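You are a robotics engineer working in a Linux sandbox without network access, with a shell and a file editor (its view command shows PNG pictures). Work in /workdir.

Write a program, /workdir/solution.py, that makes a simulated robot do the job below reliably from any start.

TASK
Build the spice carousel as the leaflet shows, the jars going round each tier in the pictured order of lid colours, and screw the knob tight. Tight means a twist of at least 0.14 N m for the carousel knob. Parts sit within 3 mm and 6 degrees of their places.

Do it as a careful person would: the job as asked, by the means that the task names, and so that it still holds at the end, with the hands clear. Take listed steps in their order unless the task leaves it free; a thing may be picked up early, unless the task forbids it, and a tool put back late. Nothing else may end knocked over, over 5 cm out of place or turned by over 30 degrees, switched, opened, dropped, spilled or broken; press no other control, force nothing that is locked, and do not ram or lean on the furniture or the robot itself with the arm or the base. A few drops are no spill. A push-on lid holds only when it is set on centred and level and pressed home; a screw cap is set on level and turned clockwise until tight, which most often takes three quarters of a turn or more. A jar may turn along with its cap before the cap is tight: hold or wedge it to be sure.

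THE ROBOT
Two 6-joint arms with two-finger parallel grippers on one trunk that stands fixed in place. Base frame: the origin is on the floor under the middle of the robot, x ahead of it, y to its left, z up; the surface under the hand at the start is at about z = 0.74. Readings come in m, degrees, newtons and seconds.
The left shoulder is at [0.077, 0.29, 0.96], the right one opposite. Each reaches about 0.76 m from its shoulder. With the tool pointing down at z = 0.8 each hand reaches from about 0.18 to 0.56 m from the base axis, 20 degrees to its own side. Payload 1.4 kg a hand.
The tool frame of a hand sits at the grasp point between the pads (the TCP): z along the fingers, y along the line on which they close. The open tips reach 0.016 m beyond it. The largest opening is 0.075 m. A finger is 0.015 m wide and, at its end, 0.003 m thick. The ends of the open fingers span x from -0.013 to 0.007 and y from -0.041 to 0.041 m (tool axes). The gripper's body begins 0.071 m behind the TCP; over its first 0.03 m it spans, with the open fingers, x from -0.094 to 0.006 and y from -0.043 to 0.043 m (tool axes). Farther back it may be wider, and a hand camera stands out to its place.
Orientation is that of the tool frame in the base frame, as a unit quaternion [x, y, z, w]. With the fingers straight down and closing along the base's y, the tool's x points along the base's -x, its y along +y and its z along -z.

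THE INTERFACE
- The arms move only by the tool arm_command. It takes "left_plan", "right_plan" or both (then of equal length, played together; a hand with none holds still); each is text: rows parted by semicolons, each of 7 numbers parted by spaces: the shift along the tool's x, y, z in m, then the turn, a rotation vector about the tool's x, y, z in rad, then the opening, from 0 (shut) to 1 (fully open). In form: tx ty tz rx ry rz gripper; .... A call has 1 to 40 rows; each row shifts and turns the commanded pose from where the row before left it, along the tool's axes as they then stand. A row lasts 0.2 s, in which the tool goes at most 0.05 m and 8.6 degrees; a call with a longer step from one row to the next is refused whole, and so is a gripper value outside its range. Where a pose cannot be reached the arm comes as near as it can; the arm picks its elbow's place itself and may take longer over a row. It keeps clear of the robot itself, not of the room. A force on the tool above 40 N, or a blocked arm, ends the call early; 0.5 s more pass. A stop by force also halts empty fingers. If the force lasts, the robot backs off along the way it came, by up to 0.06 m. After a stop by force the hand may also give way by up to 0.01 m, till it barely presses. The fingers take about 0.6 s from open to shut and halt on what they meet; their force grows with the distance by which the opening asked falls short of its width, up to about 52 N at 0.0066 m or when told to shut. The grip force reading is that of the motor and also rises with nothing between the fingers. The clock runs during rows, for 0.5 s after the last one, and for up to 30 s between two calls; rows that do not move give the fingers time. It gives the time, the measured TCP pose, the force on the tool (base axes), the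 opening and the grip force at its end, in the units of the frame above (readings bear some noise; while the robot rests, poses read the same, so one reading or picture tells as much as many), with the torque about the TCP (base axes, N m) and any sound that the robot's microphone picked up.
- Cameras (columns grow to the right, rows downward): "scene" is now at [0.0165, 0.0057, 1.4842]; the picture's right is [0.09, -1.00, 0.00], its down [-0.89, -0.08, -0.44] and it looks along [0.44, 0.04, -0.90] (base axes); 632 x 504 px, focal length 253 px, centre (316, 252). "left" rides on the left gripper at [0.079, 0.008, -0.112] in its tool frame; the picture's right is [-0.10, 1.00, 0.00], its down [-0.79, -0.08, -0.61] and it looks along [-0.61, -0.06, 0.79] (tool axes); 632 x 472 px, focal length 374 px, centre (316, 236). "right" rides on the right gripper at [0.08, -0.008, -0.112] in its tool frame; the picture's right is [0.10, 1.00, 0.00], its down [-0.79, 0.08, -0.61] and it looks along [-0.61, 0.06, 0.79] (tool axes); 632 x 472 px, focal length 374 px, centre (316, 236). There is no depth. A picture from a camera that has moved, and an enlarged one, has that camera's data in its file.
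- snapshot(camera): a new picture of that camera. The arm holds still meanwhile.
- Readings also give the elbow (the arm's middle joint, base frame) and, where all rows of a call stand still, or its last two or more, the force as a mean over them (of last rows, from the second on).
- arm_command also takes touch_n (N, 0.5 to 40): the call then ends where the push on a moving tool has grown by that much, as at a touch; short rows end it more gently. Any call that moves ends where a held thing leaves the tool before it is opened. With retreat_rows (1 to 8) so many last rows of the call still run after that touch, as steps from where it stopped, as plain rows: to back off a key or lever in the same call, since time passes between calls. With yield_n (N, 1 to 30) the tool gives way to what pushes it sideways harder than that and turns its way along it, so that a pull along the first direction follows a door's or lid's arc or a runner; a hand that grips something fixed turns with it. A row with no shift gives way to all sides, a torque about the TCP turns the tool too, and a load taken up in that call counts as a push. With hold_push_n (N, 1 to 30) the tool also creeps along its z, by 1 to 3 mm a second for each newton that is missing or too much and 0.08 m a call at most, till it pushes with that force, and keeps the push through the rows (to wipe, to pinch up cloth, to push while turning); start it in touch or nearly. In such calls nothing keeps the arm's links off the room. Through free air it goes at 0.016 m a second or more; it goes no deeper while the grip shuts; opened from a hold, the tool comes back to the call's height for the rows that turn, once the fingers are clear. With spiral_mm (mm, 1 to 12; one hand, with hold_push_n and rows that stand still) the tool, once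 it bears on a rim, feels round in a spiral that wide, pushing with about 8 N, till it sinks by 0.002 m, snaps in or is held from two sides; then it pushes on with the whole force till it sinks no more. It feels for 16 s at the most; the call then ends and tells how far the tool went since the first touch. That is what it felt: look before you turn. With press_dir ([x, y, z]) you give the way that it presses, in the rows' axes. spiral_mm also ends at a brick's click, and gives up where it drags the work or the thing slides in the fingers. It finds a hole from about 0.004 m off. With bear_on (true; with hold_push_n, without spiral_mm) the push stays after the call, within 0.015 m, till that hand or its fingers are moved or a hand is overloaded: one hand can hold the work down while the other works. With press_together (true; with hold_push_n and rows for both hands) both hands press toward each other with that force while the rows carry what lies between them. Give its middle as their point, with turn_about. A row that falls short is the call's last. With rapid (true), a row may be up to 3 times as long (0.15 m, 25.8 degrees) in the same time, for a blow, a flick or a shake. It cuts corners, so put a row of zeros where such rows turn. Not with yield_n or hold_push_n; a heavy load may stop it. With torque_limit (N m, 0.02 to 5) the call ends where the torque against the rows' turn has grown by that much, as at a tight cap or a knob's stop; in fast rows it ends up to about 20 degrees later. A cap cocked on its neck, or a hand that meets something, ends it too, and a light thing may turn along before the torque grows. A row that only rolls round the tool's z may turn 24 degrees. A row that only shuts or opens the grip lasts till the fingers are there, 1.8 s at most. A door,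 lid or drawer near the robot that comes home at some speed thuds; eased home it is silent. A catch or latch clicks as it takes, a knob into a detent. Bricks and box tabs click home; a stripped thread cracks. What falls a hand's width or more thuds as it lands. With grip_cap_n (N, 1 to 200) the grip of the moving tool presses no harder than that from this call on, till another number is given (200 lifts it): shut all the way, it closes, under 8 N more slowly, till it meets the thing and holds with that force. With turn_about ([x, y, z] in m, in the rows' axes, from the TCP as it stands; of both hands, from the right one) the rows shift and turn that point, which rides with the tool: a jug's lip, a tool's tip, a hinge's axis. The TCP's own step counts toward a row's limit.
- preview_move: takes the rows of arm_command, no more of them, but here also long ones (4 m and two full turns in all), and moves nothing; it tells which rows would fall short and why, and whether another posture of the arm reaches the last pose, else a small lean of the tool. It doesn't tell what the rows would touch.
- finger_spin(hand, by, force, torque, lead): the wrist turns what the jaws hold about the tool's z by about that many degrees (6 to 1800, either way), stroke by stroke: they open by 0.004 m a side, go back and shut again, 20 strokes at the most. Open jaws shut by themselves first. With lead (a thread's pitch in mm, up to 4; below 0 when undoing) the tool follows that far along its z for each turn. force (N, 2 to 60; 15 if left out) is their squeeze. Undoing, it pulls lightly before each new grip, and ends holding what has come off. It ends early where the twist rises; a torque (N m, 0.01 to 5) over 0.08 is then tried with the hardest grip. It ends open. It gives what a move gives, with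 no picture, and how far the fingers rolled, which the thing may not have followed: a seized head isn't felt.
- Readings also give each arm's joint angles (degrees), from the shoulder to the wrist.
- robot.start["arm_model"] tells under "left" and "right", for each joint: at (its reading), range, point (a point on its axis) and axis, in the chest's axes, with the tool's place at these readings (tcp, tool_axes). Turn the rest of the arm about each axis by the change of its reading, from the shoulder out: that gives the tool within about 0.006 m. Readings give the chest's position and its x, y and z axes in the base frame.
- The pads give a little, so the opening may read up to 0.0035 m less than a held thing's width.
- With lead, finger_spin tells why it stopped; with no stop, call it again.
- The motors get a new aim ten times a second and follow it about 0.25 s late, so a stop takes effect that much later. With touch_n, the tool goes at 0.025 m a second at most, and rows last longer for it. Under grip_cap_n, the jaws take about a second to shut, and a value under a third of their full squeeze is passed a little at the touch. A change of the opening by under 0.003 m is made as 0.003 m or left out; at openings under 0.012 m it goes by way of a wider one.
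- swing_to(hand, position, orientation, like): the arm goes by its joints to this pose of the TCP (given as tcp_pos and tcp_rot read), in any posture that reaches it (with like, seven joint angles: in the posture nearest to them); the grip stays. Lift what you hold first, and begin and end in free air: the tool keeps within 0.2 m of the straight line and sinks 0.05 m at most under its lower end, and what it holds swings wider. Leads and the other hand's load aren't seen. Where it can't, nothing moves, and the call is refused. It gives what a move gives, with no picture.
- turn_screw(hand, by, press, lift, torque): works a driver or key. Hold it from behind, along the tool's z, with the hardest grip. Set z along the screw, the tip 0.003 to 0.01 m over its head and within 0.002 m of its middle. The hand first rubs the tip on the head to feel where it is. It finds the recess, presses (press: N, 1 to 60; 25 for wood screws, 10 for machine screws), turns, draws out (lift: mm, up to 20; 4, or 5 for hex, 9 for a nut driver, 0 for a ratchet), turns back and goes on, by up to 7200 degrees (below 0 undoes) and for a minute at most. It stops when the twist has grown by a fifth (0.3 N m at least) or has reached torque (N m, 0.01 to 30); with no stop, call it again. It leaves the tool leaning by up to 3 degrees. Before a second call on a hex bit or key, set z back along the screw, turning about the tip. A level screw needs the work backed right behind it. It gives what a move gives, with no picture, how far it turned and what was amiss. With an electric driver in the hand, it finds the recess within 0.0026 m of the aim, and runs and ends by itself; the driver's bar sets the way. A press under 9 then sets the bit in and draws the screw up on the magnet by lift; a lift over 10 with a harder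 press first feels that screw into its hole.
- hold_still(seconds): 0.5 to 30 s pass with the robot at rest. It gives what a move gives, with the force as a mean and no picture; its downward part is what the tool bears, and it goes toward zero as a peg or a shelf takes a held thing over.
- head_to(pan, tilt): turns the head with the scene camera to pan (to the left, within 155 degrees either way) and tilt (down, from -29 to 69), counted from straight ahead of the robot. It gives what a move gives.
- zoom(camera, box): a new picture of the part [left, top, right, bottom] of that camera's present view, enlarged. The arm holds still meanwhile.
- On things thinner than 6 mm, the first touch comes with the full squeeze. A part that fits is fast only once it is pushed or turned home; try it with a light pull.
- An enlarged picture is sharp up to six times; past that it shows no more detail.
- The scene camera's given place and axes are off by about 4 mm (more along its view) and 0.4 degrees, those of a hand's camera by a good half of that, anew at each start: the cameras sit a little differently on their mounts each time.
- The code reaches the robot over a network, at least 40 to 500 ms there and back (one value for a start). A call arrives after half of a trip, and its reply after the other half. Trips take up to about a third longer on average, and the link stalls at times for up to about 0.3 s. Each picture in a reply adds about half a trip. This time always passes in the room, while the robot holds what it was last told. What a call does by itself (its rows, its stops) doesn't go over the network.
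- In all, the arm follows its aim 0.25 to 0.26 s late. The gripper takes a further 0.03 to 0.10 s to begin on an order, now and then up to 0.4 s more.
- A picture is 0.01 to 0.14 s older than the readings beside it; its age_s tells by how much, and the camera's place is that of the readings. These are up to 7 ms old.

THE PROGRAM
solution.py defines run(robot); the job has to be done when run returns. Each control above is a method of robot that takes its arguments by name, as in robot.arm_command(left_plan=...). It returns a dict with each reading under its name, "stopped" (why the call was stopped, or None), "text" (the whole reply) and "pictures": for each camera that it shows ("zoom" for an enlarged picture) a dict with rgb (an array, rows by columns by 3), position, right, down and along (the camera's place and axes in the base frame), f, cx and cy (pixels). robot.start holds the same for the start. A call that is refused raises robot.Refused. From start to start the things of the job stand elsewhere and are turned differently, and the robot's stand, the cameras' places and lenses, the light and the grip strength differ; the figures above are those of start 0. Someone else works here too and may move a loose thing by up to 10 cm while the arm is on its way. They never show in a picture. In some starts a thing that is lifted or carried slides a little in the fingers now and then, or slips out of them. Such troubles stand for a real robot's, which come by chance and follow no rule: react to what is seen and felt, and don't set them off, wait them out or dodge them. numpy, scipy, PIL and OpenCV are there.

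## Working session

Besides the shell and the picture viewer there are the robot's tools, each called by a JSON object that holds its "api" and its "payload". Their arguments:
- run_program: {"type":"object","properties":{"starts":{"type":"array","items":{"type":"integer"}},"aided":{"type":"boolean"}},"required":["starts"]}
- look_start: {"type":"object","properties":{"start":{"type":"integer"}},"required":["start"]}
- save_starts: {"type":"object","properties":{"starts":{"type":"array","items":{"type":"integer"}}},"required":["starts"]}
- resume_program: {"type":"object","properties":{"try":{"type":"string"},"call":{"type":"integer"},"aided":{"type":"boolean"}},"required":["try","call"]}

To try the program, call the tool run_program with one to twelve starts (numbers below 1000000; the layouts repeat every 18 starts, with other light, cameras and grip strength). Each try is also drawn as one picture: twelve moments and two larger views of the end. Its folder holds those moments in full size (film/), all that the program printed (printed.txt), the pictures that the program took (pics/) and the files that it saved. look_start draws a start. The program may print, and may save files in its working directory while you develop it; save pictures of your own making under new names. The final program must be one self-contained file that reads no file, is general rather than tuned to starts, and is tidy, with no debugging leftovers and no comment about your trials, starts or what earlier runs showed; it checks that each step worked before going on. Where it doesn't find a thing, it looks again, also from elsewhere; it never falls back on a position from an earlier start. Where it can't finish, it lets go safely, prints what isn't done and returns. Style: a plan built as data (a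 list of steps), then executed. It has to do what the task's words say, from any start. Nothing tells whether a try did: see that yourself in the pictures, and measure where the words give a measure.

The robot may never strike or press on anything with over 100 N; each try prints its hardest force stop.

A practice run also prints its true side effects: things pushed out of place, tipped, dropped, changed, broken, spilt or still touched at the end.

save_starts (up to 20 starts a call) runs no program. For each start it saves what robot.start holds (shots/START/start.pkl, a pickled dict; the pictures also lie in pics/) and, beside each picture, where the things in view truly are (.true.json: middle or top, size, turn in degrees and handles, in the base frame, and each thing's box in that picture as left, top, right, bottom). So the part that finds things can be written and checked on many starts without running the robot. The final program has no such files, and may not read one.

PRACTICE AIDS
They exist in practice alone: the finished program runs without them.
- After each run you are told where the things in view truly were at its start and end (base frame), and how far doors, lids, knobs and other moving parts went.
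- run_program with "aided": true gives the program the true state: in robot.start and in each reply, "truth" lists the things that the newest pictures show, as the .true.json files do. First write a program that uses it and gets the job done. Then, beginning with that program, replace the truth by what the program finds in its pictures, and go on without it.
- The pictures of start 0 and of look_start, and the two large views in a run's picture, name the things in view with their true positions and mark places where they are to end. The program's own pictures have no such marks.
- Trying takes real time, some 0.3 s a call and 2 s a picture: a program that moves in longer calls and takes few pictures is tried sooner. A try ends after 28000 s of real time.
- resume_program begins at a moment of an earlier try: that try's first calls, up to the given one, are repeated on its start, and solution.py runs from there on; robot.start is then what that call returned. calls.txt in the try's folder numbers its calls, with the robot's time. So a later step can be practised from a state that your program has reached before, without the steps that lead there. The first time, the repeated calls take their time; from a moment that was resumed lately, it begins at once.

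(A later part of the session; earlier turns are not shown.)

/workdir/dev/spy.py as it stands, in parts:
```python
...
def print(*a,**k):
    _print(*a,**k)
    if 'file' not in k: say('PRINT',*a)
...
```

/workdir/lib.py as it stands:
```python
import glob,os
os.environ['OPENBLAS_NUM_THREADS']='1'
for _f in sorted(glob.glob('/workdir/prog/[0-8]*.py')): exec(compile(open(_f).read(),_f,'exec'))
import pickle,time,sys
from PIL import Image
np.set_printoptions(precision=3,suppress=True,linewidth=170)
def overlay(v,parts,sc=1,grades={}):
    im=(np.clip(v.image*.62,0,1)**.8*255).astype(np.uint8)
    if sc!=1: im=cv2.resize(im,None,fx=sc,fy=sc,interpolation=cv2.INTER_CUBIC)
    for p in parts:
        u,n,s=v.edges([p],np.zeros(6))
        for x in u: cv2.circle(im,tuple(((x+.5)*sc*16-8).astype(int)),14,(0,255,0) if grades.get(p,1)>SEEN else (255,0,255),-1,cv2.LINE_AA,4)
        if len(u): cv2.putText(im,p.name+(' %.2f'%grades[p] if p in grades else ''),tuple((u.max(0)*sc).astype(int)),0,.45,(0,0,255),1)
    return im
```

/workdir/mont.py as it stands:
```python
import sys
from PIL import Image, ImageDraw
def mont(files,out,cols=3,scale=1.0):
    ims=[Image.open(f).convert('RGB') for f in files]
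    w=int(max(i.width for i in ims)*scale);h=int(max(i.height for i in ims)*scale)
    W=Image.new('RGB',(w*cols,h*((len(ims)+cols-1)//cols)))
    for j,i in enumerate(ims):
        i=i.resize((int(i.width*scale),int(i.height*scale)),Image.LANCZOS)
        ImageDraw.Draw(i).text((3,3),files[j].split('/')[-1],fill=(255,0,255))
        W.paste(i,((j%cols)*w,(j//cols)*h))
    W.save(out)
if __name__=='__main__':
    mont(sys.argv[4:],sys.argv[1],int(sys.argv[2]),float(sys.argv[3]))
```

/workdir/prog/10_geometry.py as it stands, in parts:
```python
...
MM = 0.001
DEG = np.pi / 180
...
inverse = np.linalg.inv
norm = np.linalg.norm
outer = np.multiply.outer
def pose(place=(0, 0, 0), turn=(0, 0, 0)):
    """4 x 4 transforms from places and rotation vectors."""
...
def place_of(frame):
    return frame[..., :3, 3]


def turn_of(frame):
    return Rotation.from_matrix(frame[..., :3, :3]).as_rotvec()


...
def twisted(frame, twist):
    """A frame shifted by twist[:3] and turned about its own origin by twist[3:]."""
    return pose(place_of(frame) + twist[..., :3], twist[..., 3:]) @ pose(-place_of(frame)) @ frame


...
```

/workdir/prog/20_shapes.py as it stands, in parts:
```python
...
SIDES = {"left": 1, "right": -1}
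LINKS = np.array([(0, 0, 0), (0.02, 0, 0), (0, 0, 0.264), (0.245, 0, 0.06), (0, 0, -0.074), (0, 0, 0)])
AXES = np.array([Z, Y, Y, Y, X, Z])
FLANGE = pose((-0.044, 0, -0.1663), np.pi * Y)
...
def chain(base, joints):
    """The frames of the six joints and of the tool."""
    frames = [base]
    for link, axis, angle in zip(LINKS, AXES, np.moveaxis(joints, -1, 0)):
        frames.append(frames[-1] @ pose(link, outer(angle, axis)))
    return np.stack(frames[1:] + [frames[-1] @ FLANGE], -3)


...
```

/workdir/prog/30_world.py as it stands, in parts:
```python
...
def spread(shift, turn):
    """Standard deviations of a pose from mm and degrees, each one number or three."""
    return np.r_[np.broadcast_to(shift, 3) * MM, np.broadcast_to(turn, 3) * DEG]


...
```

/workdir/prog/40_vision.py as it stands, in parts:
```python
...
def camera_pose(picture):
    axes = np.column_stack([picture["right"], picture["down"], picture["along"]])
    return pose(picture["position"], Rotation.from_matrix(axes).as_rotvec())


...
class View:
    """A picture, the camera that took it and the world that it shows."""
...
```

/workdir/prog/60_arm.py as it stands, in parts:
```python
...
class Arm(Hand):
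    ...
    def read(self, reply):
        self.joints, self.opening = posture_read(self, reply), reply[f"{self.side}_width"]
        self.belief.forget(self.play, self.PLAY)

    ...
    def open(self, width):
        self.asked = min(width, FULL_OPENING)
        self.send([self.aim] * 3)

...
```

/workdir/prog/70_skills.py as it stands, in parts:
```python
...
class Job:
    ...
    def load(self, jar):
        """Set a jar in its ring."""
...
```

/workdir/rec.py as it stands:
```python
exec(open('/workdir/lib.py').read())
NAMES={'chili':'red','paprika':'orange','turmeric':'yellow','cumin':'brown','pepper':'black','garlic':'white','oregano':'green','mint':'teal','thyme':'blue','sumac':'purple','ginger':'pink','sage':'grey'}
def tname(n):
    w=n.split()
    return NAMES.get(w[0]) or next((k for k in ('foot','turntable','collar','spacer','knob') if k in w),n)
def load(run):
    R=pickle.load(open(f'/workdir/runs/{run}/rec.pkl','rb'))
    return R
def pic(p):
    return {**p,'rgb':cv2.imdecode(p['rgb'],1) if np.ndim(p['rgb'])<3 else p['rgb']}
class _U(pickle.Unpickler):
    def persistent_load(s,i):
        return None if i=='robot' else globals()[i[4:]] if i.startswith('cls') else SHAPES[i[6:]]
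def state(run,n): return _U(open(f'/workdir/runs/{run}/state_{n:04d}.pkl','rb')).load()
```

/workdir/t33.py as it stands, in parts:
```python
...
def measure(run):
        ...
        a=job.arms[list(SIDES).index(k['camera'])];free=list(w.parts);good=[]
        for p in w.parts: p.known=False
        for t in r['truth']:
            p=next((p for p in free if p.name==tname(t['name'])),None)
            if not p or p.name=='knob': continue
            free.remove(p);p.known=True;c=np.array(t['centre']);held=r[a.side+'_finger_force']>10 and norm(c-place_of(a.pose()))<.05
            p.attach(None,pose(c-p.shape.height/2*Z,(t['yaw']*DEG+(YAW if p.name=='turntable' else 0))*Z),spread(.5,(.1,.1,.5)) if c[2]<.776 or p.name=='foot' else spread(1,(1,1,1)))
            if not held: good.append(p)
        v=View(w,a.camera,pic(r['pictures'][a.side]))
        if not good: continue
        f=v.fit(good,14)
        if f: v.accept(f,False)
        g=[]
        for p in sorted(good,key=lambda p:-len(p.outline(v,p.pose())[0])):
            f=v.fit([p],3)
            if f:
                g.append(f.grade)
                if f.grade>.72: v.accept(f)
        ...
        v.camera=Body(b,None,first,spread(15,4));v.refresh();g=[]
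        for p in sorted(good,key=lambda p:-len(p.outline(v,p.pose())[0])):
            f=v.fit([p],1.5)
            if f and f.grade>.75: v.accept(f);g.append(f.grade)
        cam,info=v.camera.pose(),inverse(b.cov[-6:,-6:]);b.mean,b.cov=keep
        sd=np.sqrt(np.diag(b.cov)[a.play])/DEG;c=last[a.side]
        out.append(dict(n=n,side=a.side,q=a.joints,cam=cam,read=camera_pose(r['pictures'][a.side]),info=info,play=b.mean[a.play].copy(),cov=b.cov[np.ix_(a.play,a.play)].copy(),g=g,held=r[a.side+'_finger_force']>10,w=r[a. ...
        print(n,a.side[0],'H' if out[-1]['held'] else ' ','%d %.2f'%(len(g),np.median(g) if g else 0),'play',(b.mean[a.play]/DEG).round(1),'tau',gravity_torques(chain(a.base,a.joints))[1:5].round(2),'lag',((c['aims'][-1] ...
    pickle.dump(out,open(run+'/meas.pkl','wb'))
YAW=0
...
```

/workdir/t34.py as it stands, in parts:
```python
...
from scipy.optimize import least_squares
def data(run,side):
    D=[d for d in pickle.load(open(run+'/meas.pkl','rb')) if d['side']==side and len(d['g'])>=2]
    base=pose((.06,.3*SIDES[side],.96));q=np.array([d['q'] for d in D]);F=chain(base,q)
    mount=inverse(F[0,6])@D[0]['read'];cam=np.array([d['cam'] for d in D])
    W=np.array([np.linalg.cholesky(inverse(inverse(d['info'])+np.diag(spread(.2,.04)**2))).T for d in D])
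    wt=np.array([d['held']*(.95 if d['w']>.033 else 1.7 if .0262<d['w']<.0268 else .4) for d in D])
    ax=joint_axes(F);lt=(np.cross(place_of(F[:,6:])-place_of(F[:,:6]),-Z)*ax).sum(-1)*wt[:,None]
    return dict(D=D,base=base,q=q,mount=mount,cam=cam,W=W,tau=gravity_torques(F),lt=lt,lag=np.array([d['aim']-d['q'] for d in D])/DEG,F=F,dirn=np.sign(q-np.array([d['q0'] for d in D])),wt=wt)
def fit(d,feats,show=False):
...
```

```bash
cd /workdir && cat > t35.py <<'E'
exec(open('t34.py').read().split("if __name__")[0])
d=data('runs/017_start5','right');c,x,e=fit(d,[(j,d['tau'][:,j]) for j in range(1,5)]);print(x.round(2))
for D,r,W in zip(d['D'],e,d['W']):
    R=D['cam'][:3,:3];print(D['n'],len(D['g']),'%.2f'%np.median(D['g']),'q',(D['q']/DEG).round(),'mm',(r[:3]@R/MM).round(1),'deg',(r[3:]@R/DEG).round(1),'chi %.0f'%norm(W@r))
R=load('017_start5');print({k:v['f'] for k,v in R[0][3]['pictures'].items()}, R[0][3]['pictures']['right'].keys())
for s in SIDES: print(inverse(pose(R[0][3][s+'_tcp_pos'],Rotation.from_quat(R[0][3][s+'_tcp_rot']).as_rotvec()))@camera_pose(R[0][3]['pictures'][s]))
E
python3 t35.py
```

```text
[17.45 -5.26  2.6   0.17 -1.3   0.01  7.17 -1.78  2.97  0.8  -0.36  0.06  0.78  3.31 -2.27  5.69  1.52  2.39 -0.05  0.14 -0.74  4.15]
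26 6 0.99 q [ -0.   3.   1. -18.   0.  -0.] mm [ 3.4 -0.5  4.2] deg [-0.5 -0.5  0. ] chi 12
29 7 1.00 q [50. -2.  7. -9. -1. 88.] mm [ 1.7 -1.7  3.7] deg [-0.1 -0.4  0.1] chi 4
121 2 0.92 q [ -1.  51. -39. -32.  -0.  -2.] mm [ 0.5 -0.7 -3. ] deg [ 0.2  0.2 -0.3] chi 7
124 2 0.92 q [ -1.  54. -27. -48.  -0.  -2.] mm [-1.8  0.7 -1.6] deg [-0.1  0.3  0.1] chi 2
126 2 0.98 q [ -1.  55. -26. -49.  -0.  -2.] mm [-1.3  0.9 -0.7] deg [ 0.2  0.4 -0. ] chi 2
128 2 0.97 q [ -1.  55. -27. -48.  -0.  -2.] mm [-2.   0.3 -0.9] deg [0.1 0.4 0.1] chi 2
134 6 0.94 q [ 41.  63. -58. -18. -13. -63.] mm [-2.9 -0.6 -0.7] deg [ 0.2  0.6 -0.5] chi 6
136 6 0.90 q [ 40.  69. -70. -14. -14. -63.] mm [-4.9 -3.1 -4.7] deg [ 0.4  0.7 -0.7] chi 16
141 5 0.87 q [ 40.  69. -71. -18.  -8. -32.] mm [ 4.1 -4.1 -6.5] deg [ 0.5  0.9 -0.3] chi 30
143 5 0.92 q [ 39.  65. -57. -26.  -8. -32.] mm [ 1.  -2.5 -1.8] deg [ 0.1  0.7 -0.2] chi 12
145 5 0.91 q [ 40.  63. -56. -27.  -8. -32.] mm [ 0.9 -0.5 -2.2] deg [ 0.2  0.7 -0.2] chi 11
147 5 0.91 q [ 40.  63. -55. -27.  -8. -32.] mm [ 1.  -0.4 -1.3] deg [ 0.2  0.6 -0.2] chi 10
149 5 0.91 q [ 40.  63. -54. -28.  -8. -32.] mm [ 1.  -1.3 -0.9] deg [ 0.   0.6 -0.2] chi 10
151 5 0.90 q [ 40.  62. -52. -28.  -8. -32.] mm [ 0.5 -0.1 -0.3] deg [ 0.2  0.6 -0.2] chi 7
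155 6 0.91 q [ 40.  63. -57. -24.  -8. -32.] mm [-0.  -1.2 -1.7] deg [ 0.2  0.6 -0.2] chi 9
168 3 0.97 q [ 10.  17.  21. -82.  11.  13.] mm [ 0.5  1.8 -0.7] deg [ 0.5 -0.3  0.1] chi 1
171 5 0.91 q [  10.   27.   31. -101.   12.   13.] mm [-0.   3.2  0.4] deg [ 0.7  0.1 -0.1] chi 3
173 5 0.92 q [  10.   27.   31. -102.   12.   13.] mm [-0.7  3.3  0.3] deg [ 0.8  0.  -0. ] chi 3
176 4 0.94 q [ 10.  16.  24. -83.  12.  13.] mm [ 0.2 -0.7 -0.8] deg [ 0.1 -0.2 -0. ] chi 3
179 6 0.95 q [ 33.  20.   8. -66.  22.  27.] mm [-1.   2.  -0.2] deg [0.1 0.1 0. ] chi 3
181 5 0.94 q [ 33.  25.  18. -81.  22.  27.] mm [ 0.4  1.9 -1.2] deg [-0.1 -0.1 -0.2] chi 4
183 4 0.91 q [ 34.  26.  18. -82.  22.  26.] mm [-1.7  2.1 -0.7] deg [0.1 0.1 0.1] chi 4
185 4 0.92 q [ 33.  26.  18. -83.  22.  26.] mm [-1.5  2.1 -0.4] deg [0.2 0.1 0.1] chi 3
187 5 0.91 q [ 34.  25.  18. -83.  22.  26.] mm [-0.8  2.4 -0. ] deg [0.1 0.2 0.1] chi 5
191 7 0.91 q [ 34.  19.   8. -68.  22.  26.] mm [-1.6  1.4 -2.2] deg [ 0.1 -0.1 -0. ] chi 4
194 9 0.97 q [ 25.   5.  35. -83.  15.  17.] mm [ 0.3 -0.8  0.4] deg [-0.   0.1 -0.3] chi 4
197 6 0.87 q [  25.   17.   45. -105.   15.   17.] mm [ 1.  -0.1 -0.8] deg [-0.1 -0.3 -0.3] chi 3
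199 5 0.86 q [  25.   18.   45. -105.   15.   16.] mm [-0.  -0.6 -2.1] deg [-0.1 -0.2 -0.1] chi 2
201 5 0.94 q [  25.   18.   45. -105.   15.   16.] mm [ 0.9 -1.1 -1.4] deg [-0.2 -0.2 -0.2] chi 2
203 6 0.90 q [  24.   17.   45. -105.   15.   17.] mm [ 0.7 -0.6 -1.1] deg [-0.2  0.  -0.2] chi 3
206 7 0.96 q [ 24.   5.  36. -83.  15.  17.] mm [ 0.2 -1.8  0.3] deg [-0.1  0.  -0.2] chi 4
209 6 0.92 q [ 49.  10.  20. -71. -19. -26.] mm [-6.  -2.2  3.7] deg [-0.7 -0.1 -0.3] chi 19
211 3 0.95 q [ 50.  17.  30. -87. -20. -27.] mm [-5.  -1.2  4.3] deg [-0.7 -0.5 -0.8] chi 19
213 6 0.93 q [ 49.  17.  30. -88. -20. -27.] mm [-5.6 -0.6  5.2] deg [-0.3 -0.2 -0.4] chi 19
215 4 0.94 q [ 49.  17.  30. -87. -20. -26.] mm [-7.   0.5  5.8] deg [-0.1 -0.4 -0.3] chi 23
219 7 0.95 q [ 49.   9.  20. -72. -20. -27.] mm [-6.1 -0.8  5.4] deg [-0.4 -0.5 -0.4] chi 25
251 9 0.96 q [ 52.  -3.   6. -11.  -1.  85.] mm [2.2 0.3 5.2] deg [ 0.2 -0.2 -0.1] chi 6
254 6 0.97 q [ 25. -17.  32. -19. -15.  72.] mm [3.3 5.  9.8] deg [ 0.7 -0.6  0.2] chi 11
257 8 0.93 q [ 36.  23. -34.  -6.  -4. -20.] mm [-4.4  2.7  6.3] deg [-0.4 -0.1  0.3] chi 20
260 2 0.98 q [-16.  -2.   6. -10.  -1. -27.] mm [ 3.4 -2.8  4.6] deg [-1.1 -0.1  0.1] chi 14
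277 4 0.89 q [ 22.  51. -44. -25.  -2.  -6.] mm [ 2.6 -0.4 -1.1] deg [-0.1  0.5 -0.3] chi 9
280 3 1.00 q [ 22.  54. -28. -43.  -2.  -6.] mm [-2.1  2.2  3.2] deg [-0.2  0.5  0. ] chi 8
282 3 0.96 q [ 23.  54. -27. -43.  -2.  -6.] mm [-2.1  1.8  3.6] deg [-0.1  0.6  0. ] chi 7
284 3 0.95 q [ 22.  54. -26. -43.  -2.  -5.] mm [-3.3  1.9  4.2] deg [-0.2  0.4  0.1] chi 10
287 3 0.85 q [ 22.  53. -44. -24.  -1.  -5.] mm [ 1.1 -2.2 -1.5] deg [0.1 0.1 0.4] chi 5
290 9 0.95 q [ 51.  40. -30. -14.   9.  95.] mm [ 1.6 -0.5 -0.7] deg [ 0.1 -0.3 -0. ] chi 4
292 8 0.96 q [ 52.  41. -15. -29.  10.  95.] mm [ 0.4 -0.1 -0.2] deg [ 0.1 -0.1 -0. ] chi 2
294 8 0.97 q [ 52.  41. -15. -30.  10.  95.] mm [ 0.8 -0.6  0.4] deg [-0.  -0.1 -0. ] chi 2
298 11 0.96 q [ 52.  39. -30. -14.  10.  96.] mm [ 0.9 -0.1 -0.9] deg [ 0.1 -0.1 -0. ] chi 3
390 4 0.97 q [ 45.  35. -38. -29.   1.   1.] mm [-6.2  3.5  2.7] deg [0.3 0.  0.1] chi 14
{'scene': 247.6, 'right': 374.1, 'left': 374.1} dict_keys(['position', 'right', 'down', 'along', 'f', 'cx', 'cy', 'age_s', 'rgb'])
[[-0.098 -0.788 -0.608  0.079]
 [ 0.995 -0.078 -0.059  0.008]
 [-0.001 -0.611  0.791 -0.112]
 [ 0.     0.     0.     1.   ]]
[[ 0.098 -0.787 -0.609  0.079]
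 [ 0.995  0.076  0.062 -0.007]
 [-0.002 -0.612  0.791 -0.112]
 [ 0.     0.     0.     1.   ]]
```

```bash
cd /workdir && cat > t35.py <<'E'
exec(open('t34.py').read().split("if __name__")[0])
def gfit(d,free,wide=1):
    q=d['q']
    def res(x,raw=False):
        E=np.zeros((6,6))
        for (j,k),v in zip(free,x[22:]): E[j,k]=v
        J=q+x[12:18]*DEG;J[:,1:5]+=x[18:22]*d['tau'][:,1:5]*DEG
        T=twisted(d['base'],x[:6]*spread(1,1))
        for j in range(6): T=T@pose(LINKS[j]+E[j,:3]*MM,E[j,3:]*DEG)@pose(turn=outer(J[:,j],AXES[j]))
        T=T@FLANGE@twisted(d['mount'],x[6:12]*spread(1,1))
        e=np.c_[place_of(d['cam'])-place_of(T),turn_of(d['cam']@inverse(T))]
        if raw: return e
        return np.r_[np.einsum('nij,nj->ni',d['W'],e).ravel(),x[:6]/(7,7,2,.5,.5,.5)/wide,x[6:12]/(2,2,2,.3,.3,.3)/wide,x[12:18]/4/wide,x[18:22]/(.05,.07,.4,.5),x[22:]/10]
    r=least_squares(res,np.zeros(22+len(free)),loss='soft_l1',f_scale=2,x_scale='jac')
    return r.cost/len(q),r.x,res(r.x,True)
if __name__=='__main__':
    d=data('runs/017_start5','right')
    c,x,e=gfit(d,[],20);print(c,x.round(2))
    F=[]
    for it in range(3):
        sc={(j,k):gfit(d,F+[(j,k)]) for j in range(1,6) for k in range(6) if (j,k) not in F};o=sorted(sc,key=lambda k:sc[k][0]);F.append(o[0]);print([(k,round(float(sc[k][0]),1)) for k in o[:4]],sc[o[0]][1].round(2))
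    R=load('017_start5');print(R[0][3]['arm_model'])
E
python3 t35.py
```

```text
17.47251664999763 [17.49 -5.37  3.9   0.18 -1.33  0.02  7.53 -1.89  4.14  0.8  -0.4   0.06  0.79  3.33 -2.13  5.62  1.53  2.39 -0.05  0.12 -0.66  4.26]
[((2, 3), 15.4), ((3, 5), 16.3), ((3, 3), 16.7), ((2, 5), 17.0)] [17.05 -1.97  2.81  0.16 -1.44  0.    6.24 -1.88  7.64  0.77 -0.53  0.06  0.19  2.   -1.35  5.79  2.2   2.47 -0.    0.08 -0.29  3.67 -0.75]
[((3, 3), 14.5), ((4, 1), 14.7), ((3, 1), 14.7), ((1, 1), 14.7)] [16.49 -2.82  3.09  0.08 -1.41  0.    6.35 -1.81  5.95  0.69 -0.34  0.06  0.27  2.27 -1.34  5.56  1.83  2.63 -0.01  0.07 -0.43  2.18 -0.68  0.38]
[((4, 5), 14.2), ((2, 5), 14.2), ((5, 4), 14.2), ((5, 1), 14.3)] [16.43 -3.25  1.77  0.01 -1.23  0.01  6.17 -1.49  4.82  0.52 -0.36  0.04  0.34  2.01 -1.44  5.61  1.68  3.43  0.    0.05 -0.21  2.6  -0.66  0.33 -0.88]
{'left': {'at': [16.8, 14.32, 0.0, 93.08, 72.41, 89.28, 16.19], 'range': [[-148.0, 173.0], [-88.0, 118.0], [0.0, 0.0], [2.0, 175.0], [-88.0, 88.0], [2.0, 178.0], [-118.0, 118.0]], 'point': [[0.06, 0.3, -0.0409], [0.0791, 0.2942, 0.0], [0.0791, 0.2942, 0.0], [0.1417, 0.2753, 0.2558], [0.3826, 0.2025, 0.2398], [0.4207, 0.1911, 0.1659], [0.3829, 0.202, 0.1305]], 'axis': [[0.0, 0.0, -1.0], [0.2891, 0.9573, 0.0], [0.0, 0.0, 0.0], [0.2891, 0.9573, 0.0], [0.2891, 0.9573, 0.0], [0.9573, -0.2891, 0.0033], [0.0005, 0.013, 0.9999]], 'slides': [False, False, False, False, False, False, False], 'tcp': [0.3388, 0.2008, -0.0005], 'tool_axes': [[-0.9999, 0.0107, 0.0003], [0.0107, 0.9999, -0.0131], [-0.0005, -0.013, -0.9999]]}, 'right': {'at': [-27.49, 6.02, 0.0, 103.88, 71.34, 90.76, -26.71], 'range': [[-148.0, 173.0], [-88.0, 118.0], [0.0, 0.0], [2.0, 175.0], [-88.0, 88.0], [2.0, 178.0], [-118.0, 118.0]], 'point': [[0.06, -0.3, -0.0409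], [0.0778, -0.3092, 0.0], [0.0778, -0.3092, 0.0], [0.1023, -0.322, 0.2625], [0.3248, -0.4378, 0.2356], [0.3584, -0.4553, 0.1607], [0.3225, -0.4371, 0.1263]], 'axis': [[0.0, 0.0, 1.0], [0.4616, 0.8871, 0.0], [0.0, 0.0, 0.0], [0.4616, 0.8871, 0.0], [0.4616, 0.8871, 0.0], [-0.8869, 0.4615, 0.0217], [-0.0253, -0.0017, -0.9997]], 'slides': [False, False, False, False, False, False, False], 'tcp': [0.2752, -0.4367, -0.0035], 'tool_axes': [[-0.9996, 0.0135, 0.0253], [0.0134, 0.9999, -0.0021], [-0.0253, -0.0017, -0.9997]]}}
```

```bash
cd /workdir/runs/017_start5 && python3 ../../mont.py /workdir/pics/m.jpg 2 1.4 pics/*right.png 2>/dev/null; ls pics | head -50; cd /workdir; python3 - <<'E'
exec(open('rec.py').read())
R=load('017_start5')
for n,name,k,r in R:
    if name=='snapshot' and k['camera']=='right' and n in (26,134,141,209,219,257,298): p=r['pictures']['right'];print(n,{a:b for a,b in p.items() if a!='rgb'}, r['text'][:300])
E
```

```text
000_left.json
000_left.png
000_right.json
000_right.png
000_scene.json
000_scene.png
008_scene.json
008_scene.png
009_zoom.json
009_zoom.png
010_zoom.json
010_zoom.png
011_zoom.json
011_zoom.png
012_zoom.json
012_zoom.png
013_zoom.json
013_zoom.png
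014_zoom.json
014_zoom.png
015_zoom.json
015_zoom.png
016_zoom.json
016_zoom.png
017_zoom.json
017_zoom.png
021_left.json
021_left.png
025_left.json
025_left.png
032_right.json
032_right.png
036_right.json
036_right.png
043_left.json
043_left.png
044_zoom.json
044_zoom.png
047_left.json
047_left.png
051_left.json
051_left.png
055_left.json
055_left.png
057_left.json
057_left.png
058_zoom.json
058_zoom.png
065_left.json
065_left.png
26 {'position': array([ 0.253, -0.307,  1.115]), 'right': array([-0.087,  0.996, -0.016]), 'down': array([0.608, 0.066, 0.791]), 'along': array([ 0.789,  0.059, -0.612]), 'f': 374.1, 'cx': 316.0, 'cy': 236.0, 'age_s': 0.028} taken
134 {'position': array([0.363, 0.081, 0.952]), 'right': array([0.296, 0.953, 0.065]), 'down': array([ 0.52 , -0.218,  0.826]), 'along': array([ 0.801, -0.21 , -0.56 ]), 'f': 374.1, 'cx': 316.0, 'cy': 236.0, 'age_s': 0.045} taken
141 {'position': array([0.376, 0.031, 0.954]), 'right': array([-0.211,  0.977,  0.036]), 'down': array([0.513, 0.079, 0.855]), 'along': array([ 0.832,  0.199, -0.518]), 'f': 374.1, 'cx': 316.0, 'cy': 236.0, 'age_s': 0.035} taken
209 {'position': array([ 0.244, -0.046,  0.965]), 'right': array([-0.368,  0.93 ,  0.002]), 'down': array([0.144, 0.055, 0.988]), 'along': array([ 0.918,  0.364, -0.154]), 'f': 374.1, 'cx': 316.0, 'cy': 236.0, 'age_s': 0.04} taken
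219 {'position': array([ 0.247, -0.041,  0.97 ]), 'right': array([-0.35 ,  0.937,  0.012]), 'down': array([0.107, 0.027, 0.994]), 'along': array([ 0.931,  0.349, -0.109]), 'f': 374.1, 'cx': 316.0, 'cy': 236.0, 'age_s': 0.032} taken
257 {'position': array([ 0.267, -0.112,  1.147]), 'right': array([-0.37 ,  0.929,  0.009]), 'down': array([0.533, 0.205, 0.821]), 'along': array([ 0.761,  0.309, -0.571]), 'f': 374.1, 'cx': 316.0, 'cy': 236.0, 'age_s': 0.029} taken
298 {'position': array([0.44 , 0.001, 1.036]), 'right': array([-0.458, -0.882, -0.112]), 'down': array([-0.647,  0.244,  0.723]), 'along': array([-0.61 ,  0.403, -0.682]), 'f': 374.1, 'cx': 316.0, 'cy': 236.0, 'age_s': 0.021} taken
```

```bash
cd /workdir && python3 - <<'E'
s=open('t33.py').read()
s=s.replace("        v=View(w,a.camera,pic(r['pictures'][a.side]))\n","        if os.environ.get('SIDE',a.side)!=a.side: continue\n        P=pic(r['pictures'][a.side]);P['f']*=float(os.environ.get('FS',1));v=View(w,a.camera,P)\n")
s=s.replace("open(run+'/meas.pkl','wb')","open(run+'/meas%s.pkl'%os.environ.get('FS',''),'wb')")
open('t33.py','w').write(s)
s=open('t34.py').read()
s=s.replace("def data(run,side):","def data(run,side,tag=''):").replace("run+'/meas.pkl'","run+'/meas%s.pkl'%tag")
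open('t34.py','w').write(s)
E
(SIDE=right FS=1.03 python3 t33.py runs/017_start5 > /dev/null; SIDE=right FS=1.06 python3 t33.py runs/017_start5 > /dev/null) & SIDE=right FS=0.97 python3 t33.py runs/017_start5 >/dev/null; wait
python3 - <<'E'
exec(open('t35.py').read().split("if __name__==")[0])
for tag in ('0.97','','1.03','1.06'):
    d=data('runs/017_start5','right',tag);c,x,e=gfit(d,[]);print(tag,c,x.round(2),np.mean([np.mean(D['g']) for D in d['D']]),sum(len(D['g']) for D in d['D']))
E
```

```text
0.97 22.877643151564573 [16.69 -4.44  6.04  0.32 -1.37  0.02  4.52 -1.97 11.23  0.69 -0.99  0.06  0.88  3.78 -2.27  5.64  1.06  2.26 -0.07  0.16 -0.58  6.51] 0.9249288167811546 255
 17.81088850393287 [17.43 -5.06  1.85  0.16 -1.29  0.01  7.03 -1.72  2.51  0.8  -0.32  0.06  0.75  3.23 -2.23  5.75  1.52  2.41 -0.05  0.12 -0.77  3.81] 0.9291580059823978 262
1.03 18.51802572315979 [18.86 -7.12  1.55  0.16 -1.36  0.01 10.59 -1.96 -2.37  0.83 -0.02  0.07  0.88  2.89 -2.09  5.55  1.75  2.5  -0.02  0.09 -0.48  2.13] 0.9225713345792423 261
1.06 21.738824437833678 [20.51 -7.92 -0.08  0.14 -1.35  0.02 13.89 -2.54 -8.22  0.81  0.31  0.09  0.95  2.1  -1.73  5.55  1.88  2.6   0.03  0.06 -0.35  0.65] 0.9126407343810372 235
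```

```bash
cd /workdir && python3 - <<'E'
exec(open('t35.py').read().split("if __name__==")[0])
d=data('runs/017_start5','right')
T=d['F'][:,6]@d['mount'];Rd=np.array([D['read'] for D in d['D']])
print(abs(place_of(T)-place_of(Rd)).max(0)/MM,abs(turn_of(T@inverse(Rd))).max(0)/DEG)
# per-picture joint errors for the nominal base and mount
for D,W,tau in zip(d['D'],d['W'],d['tau']):
    def res(e):
        T=chain(d['base'],D['q']+e*DEG)[6]@d['mount']
        return W@np.r_[place_of(D['cam'])-place_of(T),turn_of(D['cam']@inverse(T))]
    r=least_squares(res,np.zeros(6));sd=np.sqrt(np.diag(inverse(r.jac.T@r.jac)))
    if len(D['g'])>3: print(D['n'],(D['q']/DEG).round().astype(int),r.x.round(1),sd.round(1),'world mm',((place_of(D['cam'])-place_of(D['read']))/MM).round(),'deg',(turn_of(D['cam']@inverse(D['read']))/DEG).round(1))
E
```

```text
[0.926 0.897 0.645] [0.258 0.1   0.092]
26 [  0   3   1 -18   0   0] [ 0.   4.  -3.4  4.1  0.7  2.7] [0.4 0.7 0.9 0.6 0.3 0.4] world mm [ 7. -5.  3.] deg [0.1 4.7 2.9]
29 [50 -2  7 -9 -1 88] [-3.4  3.3 -2.1  4.   1.1  6.1] [0.4 0.7 1.  0.7 0.3 0.5] world mm [17. -2. -8.] deg [-3.5  4.1  2.8]
134 [ 41  63 -58 -18 -13 -63] [-0.3  5.4 -8.8  9.2  1.   4.2] [0.1 1.6 3.1 1.7 0.2 0.2] world mm [ -9. -15.  -2.] deg [-4.1  5.2  3.9]
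136 [ 40  69 -70 -14 -14 -63] [ 0.1  3.6 -5.3  7.6  1.1  4. ] [ 0.1 19.  38.9 20.   0.2  0.2] world mm [-14. -16.  -3.] deg [-4.2  5.3  4.1]
141 [ 40  69 -71 -18  -8 -32] [0.3 0.5 1.  4.2 1.  3.7] [0.1 2.9 5.7 3.1 0.2 0.2] world mm [-12. -14.  -1.] deg [-4.   4.6  4.2]
143 [ 39  65 -57 -26  -8 -32] [-0.2  2.6 -3.1  5.7  0.9  4.1] [0.1 1.4 2.8 1.7 0.2 0.2] world mm [ -6. -16.  -2.] deg [-3.9  4.3  3.9]
145 [ 40  63 -56 -27  -8 -32] [-0.3  3.5 -5.2  7.   1.   4.1] [0.1 1.3 2.6 1.5 0.2 0.2] world mm [ -5. -15.  -0.] deg [-3.9  4.3  3.9]
147 [ 40  63 -55 -27  -8 -32] [-0.3  3.9 -5.8  7.3  0.9  4.1] [0.1 1.3 2.6 1.6 0.2 0.2] world mm [ -4. -15.  -0.] deg [-4.   4.4  3.8]
149 [ 40  63 -54 -28  -8 -32] [-0.3  3.2 -4.4  6.4  0.9  4.1] [0.1 1.2 2.4 1.5 0.2 0.2] world mm [ -4. -15.  -1.] deg [-3.8  4.2  3.8]
151 [ 40  62 -52 -28  -8 -32] [-0.4  4.  -6.   7.3  0.9  4.2] [0.1 1.2 2.3 1.4 0.2 0.2] world mm [ -2. -16.   0.] deg [-3.9  4.3  3.8]
155 [ 40  63 -57 -24  -8 -32] [-0.4  3.1 -4.2  6.5  0.9  4.1] [0.1 1.3 2.6 1.5 0.2 0.2] world mm [ -5. -16.  -0.] deg [-3.9  4.3  3.8]
171 [  10   27   31 -101   12   13] [-0.6  4.2 -5.8  6.8  1.   3.7] [0.1 0.4 0.7 1.  0.4 0.2] world mm [ 9. -9. -4.] deg [-2.3  4.1  2.9]
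173 [  10   27   31 -102   12   13] [-0.7  4.2 -6.   7.1  1.1  3.7] [0.1 0.4 0.7 1.  0.4 0.2] world mm [ 9. -9. -4.] deg [-2.3  4.3  2.7]
176 [ 10  16  24 -83  12  13] [-0.9  4.3 -4.1  4.6  1.3  3.5] [0.3 0.5 0.9 1.  0.5 0.4] world mm [  7. -10.  -7.] deg [-1.9  3.8  2.5]
179 [ 33  20   8 -66  22  27] [-1.5  4.  -4.4  6.   1.1  4.6] [0.1 0.4 0.6 0.5 0.2 0.2] world mm [ 12. -11.  -5.] deg [-3.4  2.5  2.6]
181 [ 33  25  18 -81  22  27] [-1.6  3.3 -3.7  5.6  1.1  4.5] [0.1 0.3 0.5 0.5 0.2 0.2] world mm [ 11. -13.  -5.] deg [-3.2  2.2  2.5]
183 [ 34  26  18 -82  22  26] [-1.8  3.7 -4.5  6.4  1.3  4.8] [0.2 0.4 0.8 0.8 0.3 0.2] world mm [ 13. -13.  -5.] deg [-3.4  2.4  2.6]
185 [ 33  26  18 -83  22  26] [-1.7  3.8 -4.7  6.5  1.3  4.8] [0.2 0.4 0.8 0.8 0.3 0.2] world mm [ 13. -12.  -5.] deg [-3.5  2.5  2.6]
187 [ 34  25  18 -83  22  26] [-1.6  3.7 -4.5  6.3  1.3  4.7] [0.1 0.4 0.7 0.7 0.2 0.2] world mm [ 12. -12.  -5.] deg [-3.4  2.4  2.7]
191 [ 34  19   8 -68  22  26] [-1.8  3.7 -3.9  5.7  1.3  4.6] [0.1 0.4 0.7 0.7 0.2 0.2] world mm [ 12. -14.  -6.] deg [-3.5  2.3  2.4]
194 [ 25   5  35 -83  15  17] [-1.5  4.2 -3.2  4.   1.5  4.6] [0.1 0.3 0.5 0.6 0.2 0.1] world mm [ 11. -12.  -6.] deg [-3.2  2.8  2.8]
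197 [  25   17   45 -105   15   17] [-1.6  3.8 -3.6  4.5  1.3  4.4] [0.1 0.2 0.5 0.8 0.2 0.2] world mm [ 10. -12.  -7.] deg [-3.1  2.6  2.4]
199 [  25   18   45 -105   15   16] [-2.   3.7 -3.5  4.6  1.7  4.6] [0.2 0.3 0.5 0.9 0.2 0.2] world mm [ 10. -14.  -6.] deg [-2.9  2.7  2.5]
201 [  25   18   45 -105   15   16] [-1.8  3.8 -3.4  4.3  1.6  4.5] [0.2 0.3 0.6 0.9 0.2 0.2] world mm [ 10. -13.  -7.] deg [-2.8  2.6  2.5]
203 [  24   17   45 -105   15   17] [-1.8  3.8 -3.5  4.6  1.7  4.7] [0.2 0.3 0.5 0.8 0.2 0.2] world mm [ 10. -13.  -7.] deg [-2.9  2.7  2.7]
206 [ 24   5  36 -83  15  17] [-1.7  4.3 -3.1  3.8  1.5  4.6] [0.1 0.3 0.5 0.6 0.2 0.2] world mm [ 10. -12.  -7.] deg [-3.   2.8  2.7]
209 [ 49  10  20 -71 -19 -26] [-2.3  2.5 -0.6  2.   1.8  5.9] [0.2 0.4 0.9 0.9 0.4 0.3] world mm [ 10. -21.  -9.] deg [-5.6  2.3  3.2]
213 [ 49  17  30 -88 -20 -27] [-2.5  3.3 -2.   2.8  1.9  5.9] [0.3 0.2 0.7 0.9 0.4 0.3] world mm [ 12. -21.  -8.] deg [-5.8  2.5  3.1]
215 [ 49  17  30 -87 -20 -26] [-2.9  3.3 -2.2  3.1  2.1  5.9] [0.3 0.2 0.7 0.9 0.5 0.3] world mm [ 13. -22.  -7.] deg [-5.8  2.7  2.9]
219 [ 49   9  20 -72 -20 -27] [-2.4  3.1 -1.5  2.6  1.7  5.7] [0.3 0.4 0.8 0.9 0.5 0.3] world mm [ 12. -20.  -9.] deg [-6.   2.4  2.8]
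251 [ 52  -3   6 -11  -1  85] [-2.9  2.9 -1.4  3.6  0.9  5.9] [0.4 0.6 0.8 0.5 0.3 0.4] world mm [15. -1. -8.] deg [-3.8  3.6  3.1]
254 [ 25 -17  32 -19 -15  72] [-1.9  4.2 -1.8  1.9  1.   4.8] [0.7 0.6 0.8 0.6 0.4 0.8] world mm [18. -0. -5.] deg [-1.5  5.4  2.7]
257 [ 36  23 -34  -6  -4 -20] [-1.7  3.9 -4.3  5.2  0.7  4.7] [0.3 1.2 2.1 1.3 0.3 0.4] world mm [ 10. -14.   2.] deg [-3.3  3.9  3. ]
277 [ 22  51 -44 -25  -2  -6] [-0.1  3.7 -5.6  6.8  0.8  3.9] [0.3 1.8 3.4 2.1 0.6 0.5] world mm [ -1. -10.   3.] deg [-2.1  4.5  3.8]
290 [ 51  40 -30 -14   9  95] [-2.1  4.1 -5.4  6.7  0.7  4.9] [0.1 0.4 0.8 0.6 0.1 0.2] world mm [ 14.  -5. -10.] deg [-3.4  3.3  2.8]
292 [ 52  41 -15 -29  10  95] [-2.1  3.9 -4.9  6.6  0.6  5.1] [0.1 0.2 0.5 0.4 0.1 0.2] world mm [ 15.  -5. -10.] deg [-3.5  3.3  2.9]
294 [ 52  41 -15 -30  10  95] [-2.2  3.9 -4.8  6.6  0.6  5.1] [0.1 0.2 0.4 0.4 0.1 0.2] world mm [ 14.  -5. -11.] deg [-3.6  3.4  2.9]
298 [ 52  39 -30 -14  10  96] [-2.   4.3 -5.7  6.9  0.6  5. ] [0.1 0.4 0.8 0.5 0.1 0.2] world mm [ 15.  -4. -10.] deg [-3.5  3.2  2.9]
390 [ 45  35 -38 -29   1   1] [-1.7  4.8 -6.5  7.   1.1  4.9] [0.2 0.9 1.7 1.1 0.3 0.3] world mm [ 14. -15.  -2.] deg [-4.6  2.8  3. ]
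```

```bash
cd /workdir && cat > t36.py <<'E'
exec(open('t34.py').read().split("if __name__")[0])
def rich(d,use,ret=False):
    q=d['q'];n=len(q);t=np.array([D['n'] for D in d['D']])/400
    sizes=dict(base=18,tau=4,link=36,harm=12,time=6,cart=18,lag=6,dir=6,sign=2,load=4,lever=3,yaw=2,harm2=12)
    keys=['base']+use;cuts=np.cumsum([sizes[k] for k in keys])
    def res(x,raw=False):
        P=dict(zip(keys,np.split(x,cuts[:-1])));b=P['base'];J=q+b[12:18]*DEG
        if 'tau' in P: J[:,1:5]+=P['tau']*d['tau'][:,1:5]*DEG*(.1,.1,1,1)
        if 'load' in P: J[:,1:5]+=P['load']*d['lt'][:,1:5]*DEG*(1,1,10,10)
        if 'harm' in P: J+=(P['harm'][:6]*np.sin(q)+P['harm'][6:]*np.cos(q))*DEG
        if 'harm2' in P: J+=(P['harm2'][:6]*np.sin(3*q)+P['harm2'][6:]*np.cos(3*q))*DEG
        if 'time' in P: J+=outer(t,P['time'])*DEG
        if 'lag' in P: J+=P['lag']*d['lag']*DEG
        if 'dir' in P: J+=P['dir']*d['dirn']*DEG
        if 'sign' in P: J[:,3:5]+=P['sign']*np.tanh(d['tau'][:,3:5]/.05)*DEG
        E=P.get('link',np.zeros(36)).reshape(6,6)
        T=twisted(d['base'],b[:6]*spread(1,1))
        for j in range(6): T=T@pose(LINKS[j]+E[j,:3]*MM*3,E[j,3:]*DEG)@pose(turn=outer(J[:,j],AXES[j]))
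        T=T@FLANGE
        if 'cart' in P: T=twisted(T,((place_of(T)-(.35,0,.85))/.2)@P['cart'].reshape(3,6)*spread(3,1))
        T=T@twisted(d['mount'],b[6:12]*spread(1,1))
        e=np.c_[place_of(d['cam'])-place_of(T),turn_of(d['cam']@inverse(T))]
        if raw: return e
        return np.r_[np.einsum('nij,nj->ni',d['W'],e).ravel(),b[:6]/(17,17,5,1,1,1),b[6:12]/(2,2,2,.3,.3,.3),b[12:18]/4,x[18:]/2]
    r=least_squares(res,np.zeros(cuts[-1]),loss='soft_l1',f_scale=2,x_scale='jac',max_nfev=40)
    print(use,'%.1f'%(r.cost/n),{k:v.round(1).tolist() for k,v in zip(keys,np.split(r.x,cuts[:-1]))},flush=True)
    return res(r.x,True)
if __name__=='__main__':
    d=data('runs/017_start5','right')
    for u in (['link'],['harm'],['harm2'],['cart'],['time'],['lag','dir','sign','load']): rich(d,['tau']+u)
E
python3 t36.py
```

```text
['tau', 'link'] 11.4 {'base': [17.3, -2.8, -1.3, -0.1, -0.1, 0.0, 4.6, -0.6, 0.4, 0.4, -0.2, 0.0, 0.6, 2.0, -1.8, 4.0, 1.0, 2.8], 'tau': [-0.6, 1.2, -0.6, 2.4], 'link': [0.6, -0.1, -0.6, -0.2, -0.4, 0.2, -1.7, -0.0, -0.6, 0.9, 0.5, 0.2, 0.6, -0.0, -1.6, -0.5, -0.5, -0.9, -0.8, 0.0, 0.8, 0.0, 0.9, -0.6, 0.9, 0.0, 3.0, 0.2, 1.3, -0.4, 0.8, 0.8, -1.4, 0.2, -0.7, 0.7]}
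['tau', 'harm'] 13.2 {'base': [19.2, -5.1, -1.8, -0.0, -0.7, -0.1, 6.8, -2.5, 1.7, 0.7, -0.4, 0.1, -0.8, 4.2, -1.4, 5.8, -10.7, 2.7], 'tau': [-1.5, 0.8, -1.3, 28.7], 'harm': [0.9, -0.5, -0.6, -0.9, 11.3, -0.4, 1.7, -1.2, -0.4, -0.2, 12.3, -0.3]}
['tau', 'harm2'] 14.2 {'base': [19.5, -6.3, 1.7, 0.2, -1.3, 0.0, 7.0, -3.1, 3.6, 0.8, -0.4, 0.1, 0.7, 4.1, -1.9, 5.9, 0.4, 2.2], 'tau': [-1.7, 1.5, -0.9, -1.7], 'harm2': [0.6, -0.1, -0.0, 0.1, -1.0, -0.2, 0.2, -0.4, -0.1, -0.2, 1.3, 0.0]}
['tau', 'cart'] 13.4 {'base': [9.0, 3.8, 0.7, 0.3, -0.9, -0.1, 6.5, -2.4, 4.6, 0.1, -0.6, 0.1, -1.1, 1.7, -1.2, 5.4, 1.3, 4.2], 'tau': [0.2, 0.7, -0.3, 3.8], 'cart': [-1.6, 3.4, 1.0, 0.0, 0.5, 0.6, -3.4, 0.3, 0.0, -0.1, -0.5, -0.2, -0.0, 0.7, -0.3, -0.1, -0.3, 0.0]}
['tau', 'time'] 16.0 {'base': [16.1, -5.5, 3.4, 0.1, -1.2, 0.1, 5.9, -2.4, 2.7, 0.7, -0.3, 0.1, 1.4, 4.3, -3.1, 6.1, 1.2, 1.8], 'tau': [-0.8, 1.4, -0.8, 4.1], 'time': [-1.4, -1.1, 1.5, -1.0, 0.4, 1.2]}
['tau', 'lag', 'dir', 'sign', 'load'] 14.3 {'base': [18.3, -4.8, 7.0, 0.2, -1.4, 0.1, 7.5, -3.0, 6.4, 0.9, -0.6, 0.1, 0.8, 2.8, -0.8, 5.8, 1.6, 2.4], 'tau': [-0.4, 0.7, -0.6, -0.9], 'lag': [0.7, 0.0, 0.2, 0.3, 0.8, -0.4], 'dir': [-0.0, -0.0, -0.0, 0.0, 0.0, 0.0], 'sign': [-0.7, 1.0], 'load': [0.2, -0.1, 0.1, -0.3]}
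```

```bash
cd /workdir && cat > t37.py <<'E'
exec(open('t36.py').read().split("if __name__==")[0])
for run in ('017_start0','017_start5'):
  R=load(run)
  for side,sign in SIDES.items():
    E=[];base=pose((.06,.3*sign,.96))
    for n,name,k,r in R:
        if side+'_joint angles' in r:
            swing, shoulder, _, elbow, pitch, bend, roll = r[f"{side}_joint angles"]
            joints = np.array([-sign * swing, shoulder, elbow - 90, pitch - 90, sign * (bend - 90), sign * roll]) * DEG
            tool = pose(r[f"{side}_tcp_pos"], Rotation.from_quat(r[f"{side}_tcp_rot"]).as_rotvec());T=chain(base,joints)[6]
            E.append(np.r_[place_of(tool)-place_of(T),turn_of(tool@inverse(T))]/spread(1,1))
    E=np.array(E);print(run,side,E.mean(0),E.std(0),abs(E).max(0))
d=data('runs/017_start5','right');e=rich(d,['tau','link'])
for D,r,W in zip(d['D'],e,d['W']):
    R=D['cam'][:3,:3];print(D['n'],len(D['g']),'mm',(r[:3]/MM).round(1),'deg',(r[3:]/DEG).round(1),'chi',(W@r).round(), 'sd',(np.sqrt(np.diag(inverse(W.T@W)))/spread(1,1)).round(1)) if norm(W@r)>7 else 0
E
python3 t37.py
```

```text
017_start0 left [ 0.001 -0.004  0.051  0.004  0.012 -0.003] [0.229 0.202 0.214 0.061 0.063 0.062] [0.659 0.669 0.679 0.149 0.202 0.173]
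017_start0 right [-0.022 -0.003 -0.031  0.002 -0.002  0.007] [0.175 0.182 0.232 0.063 0.063 0.059] [0.577 0.571 0.736 0.147 0.163 0.167]
017_start5 left [ 0.011  0.006  0.007  0.007 -0.012  0.001] [0.186 0.199 0.217 0.061 0.059 0.06 ] [0.69  0.558 0.708 0.151 0.14  0.179]
017_start5 right [0.013 0.058 0.003 0.007 0.006 0.014] [0.197 0.203 0.237 0.055 0.055 0.055] [0.606 0.751 0.678 0.151 0.159 0.147]
['tau', 'link'] 11.4 {'base': [17.3, -2.8, -1.3, -0.1, -0.1, 0.0, 4.6, -0.6, 0.4, 0.4, -0.2, 0.0, 0.6, 2.0, -1.8, 4.0, 1.0, 2.8], 'tau': [-0.6, 1.2, -0.6, 2.4], 'link': [0.6, -0.1, -0.6, -0.2, -0.4, 0.2, -1.7, -0.0, -0.6, 0.9, 0.5, 0.2, 0.6, -0.0, -1.6, -0.5, -0.5, -0.9, -0.8, 0.0, 0.8, 0.0, 0.9, -0.6, 0.9, 0.0, 3.0, 0.2, 1.3, -0.4, 0.8, 0.8, -1.4, 0.2, -0.7, 0.7]}
136 6 mm [-4.3 -1.6  0.7] deg [-0.2  0.4  0.2] chi [-13.  -5.   1.  -1.   2.   1.] sd [0.9 0.7 0.6 0.1 0.2 0.2]
141 5 mm [-5.6  2.3  0.2] deg [-0.1  0.5  0.2] chi [-18.   6.  -1.  -0.   2.   2.] sd [0.9 0.8 0.6 0.2 0.3 0.1]
194 9 mm [-0.3  1.3 -2.8] deg [-0.1 -0.2  0.4] chi [-6.  1. -4. -2. -0.  4.] sd [0.9 0.6 1.2 0.2 0.3 0.1]
206 7 mm [-0.6  0.7 -3.7] deg [ 0.  -0.2  0.4] chi [-6. -0. -5. -1. -1.  3.] sd [1.1 0.7 1.3 0.2 0.3 0.1]
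211 3 mm [ 0.9 -0.1 -2.8] deg [-0.1 -1.1 -0.3] chi [ 7. -1.  0.  0. -2. -1.] sd [1.9 1.5 2.1 0.3 0.7 0.3]
215 4 mm [ 3.4 -0.9 -1.4] deg [ 0.2 -0.3 -0.3] chi [ 9. -4. -0.  1. -1. -1.] sd [1.3 1.4 1.8 0.2 0.4 0.2]
219 7 mm [ 2.2  0.4 -2.7] deg [ 0.  -0.8 -0.2] chi [ 9. -1. -0. -0. -2. -1.] sd [1.5 1.4 1.7 0.2 0.4 0.2]
251 9 mm [-7.1  1.4 -0.2] deg [-0.1 -0.9  0.4] chi [-8.  1. -2. -0. -3.  4.] sd [2.  1.3 1.4 0.2 0.3 0.1]
254 6 mm [-9.   6.4 -3.4] deg [-0.5 -1.4  0.1] chi [-4.  6. -2. -1. -4.  1.] sd [2.8 2.  1.8 0.3 0.4 0.1]
257 8 mm [ 5.1 -0.8  0.4] deg [-0.1 -0.7 -0.1] chi [20. -2.  2. -1. -2. -1.] sd [2.3 2.  1.9 0.3 0.4 0.2]
280 3 mm [ 4.3 -1.6 -0.2] deg [ 0.6  0.  -0. ] chi [ 9.  1.  1.  1.  0. -0.] sd [2.  1.5 1.4 0.5 0.6 0.4]
282 3 mm [ 4.2 -1.6 -0.6] deg [0.6 0.1 0. ] chi [8. 0. 0. 1. 0. 0.] sd [1.9 1.4 1.3 0.5 0.6 0.3]
284 3 mm [ 5.  -2.5 -1. ] deg [ 0.6  0.1 -0.2] chi [11. -2.  0.  2.  0. -0.] sd [1.9 1.4 1.4 0.5 0.6 0.3]
390 4 mm [7.8 1.9 2.3] deg [-0.4 -0.  -0.1] chi [18.  2.  1. -2. -0. -0.] sd [1.4 1.2 1.3 0.2 0.3 0.2]
```

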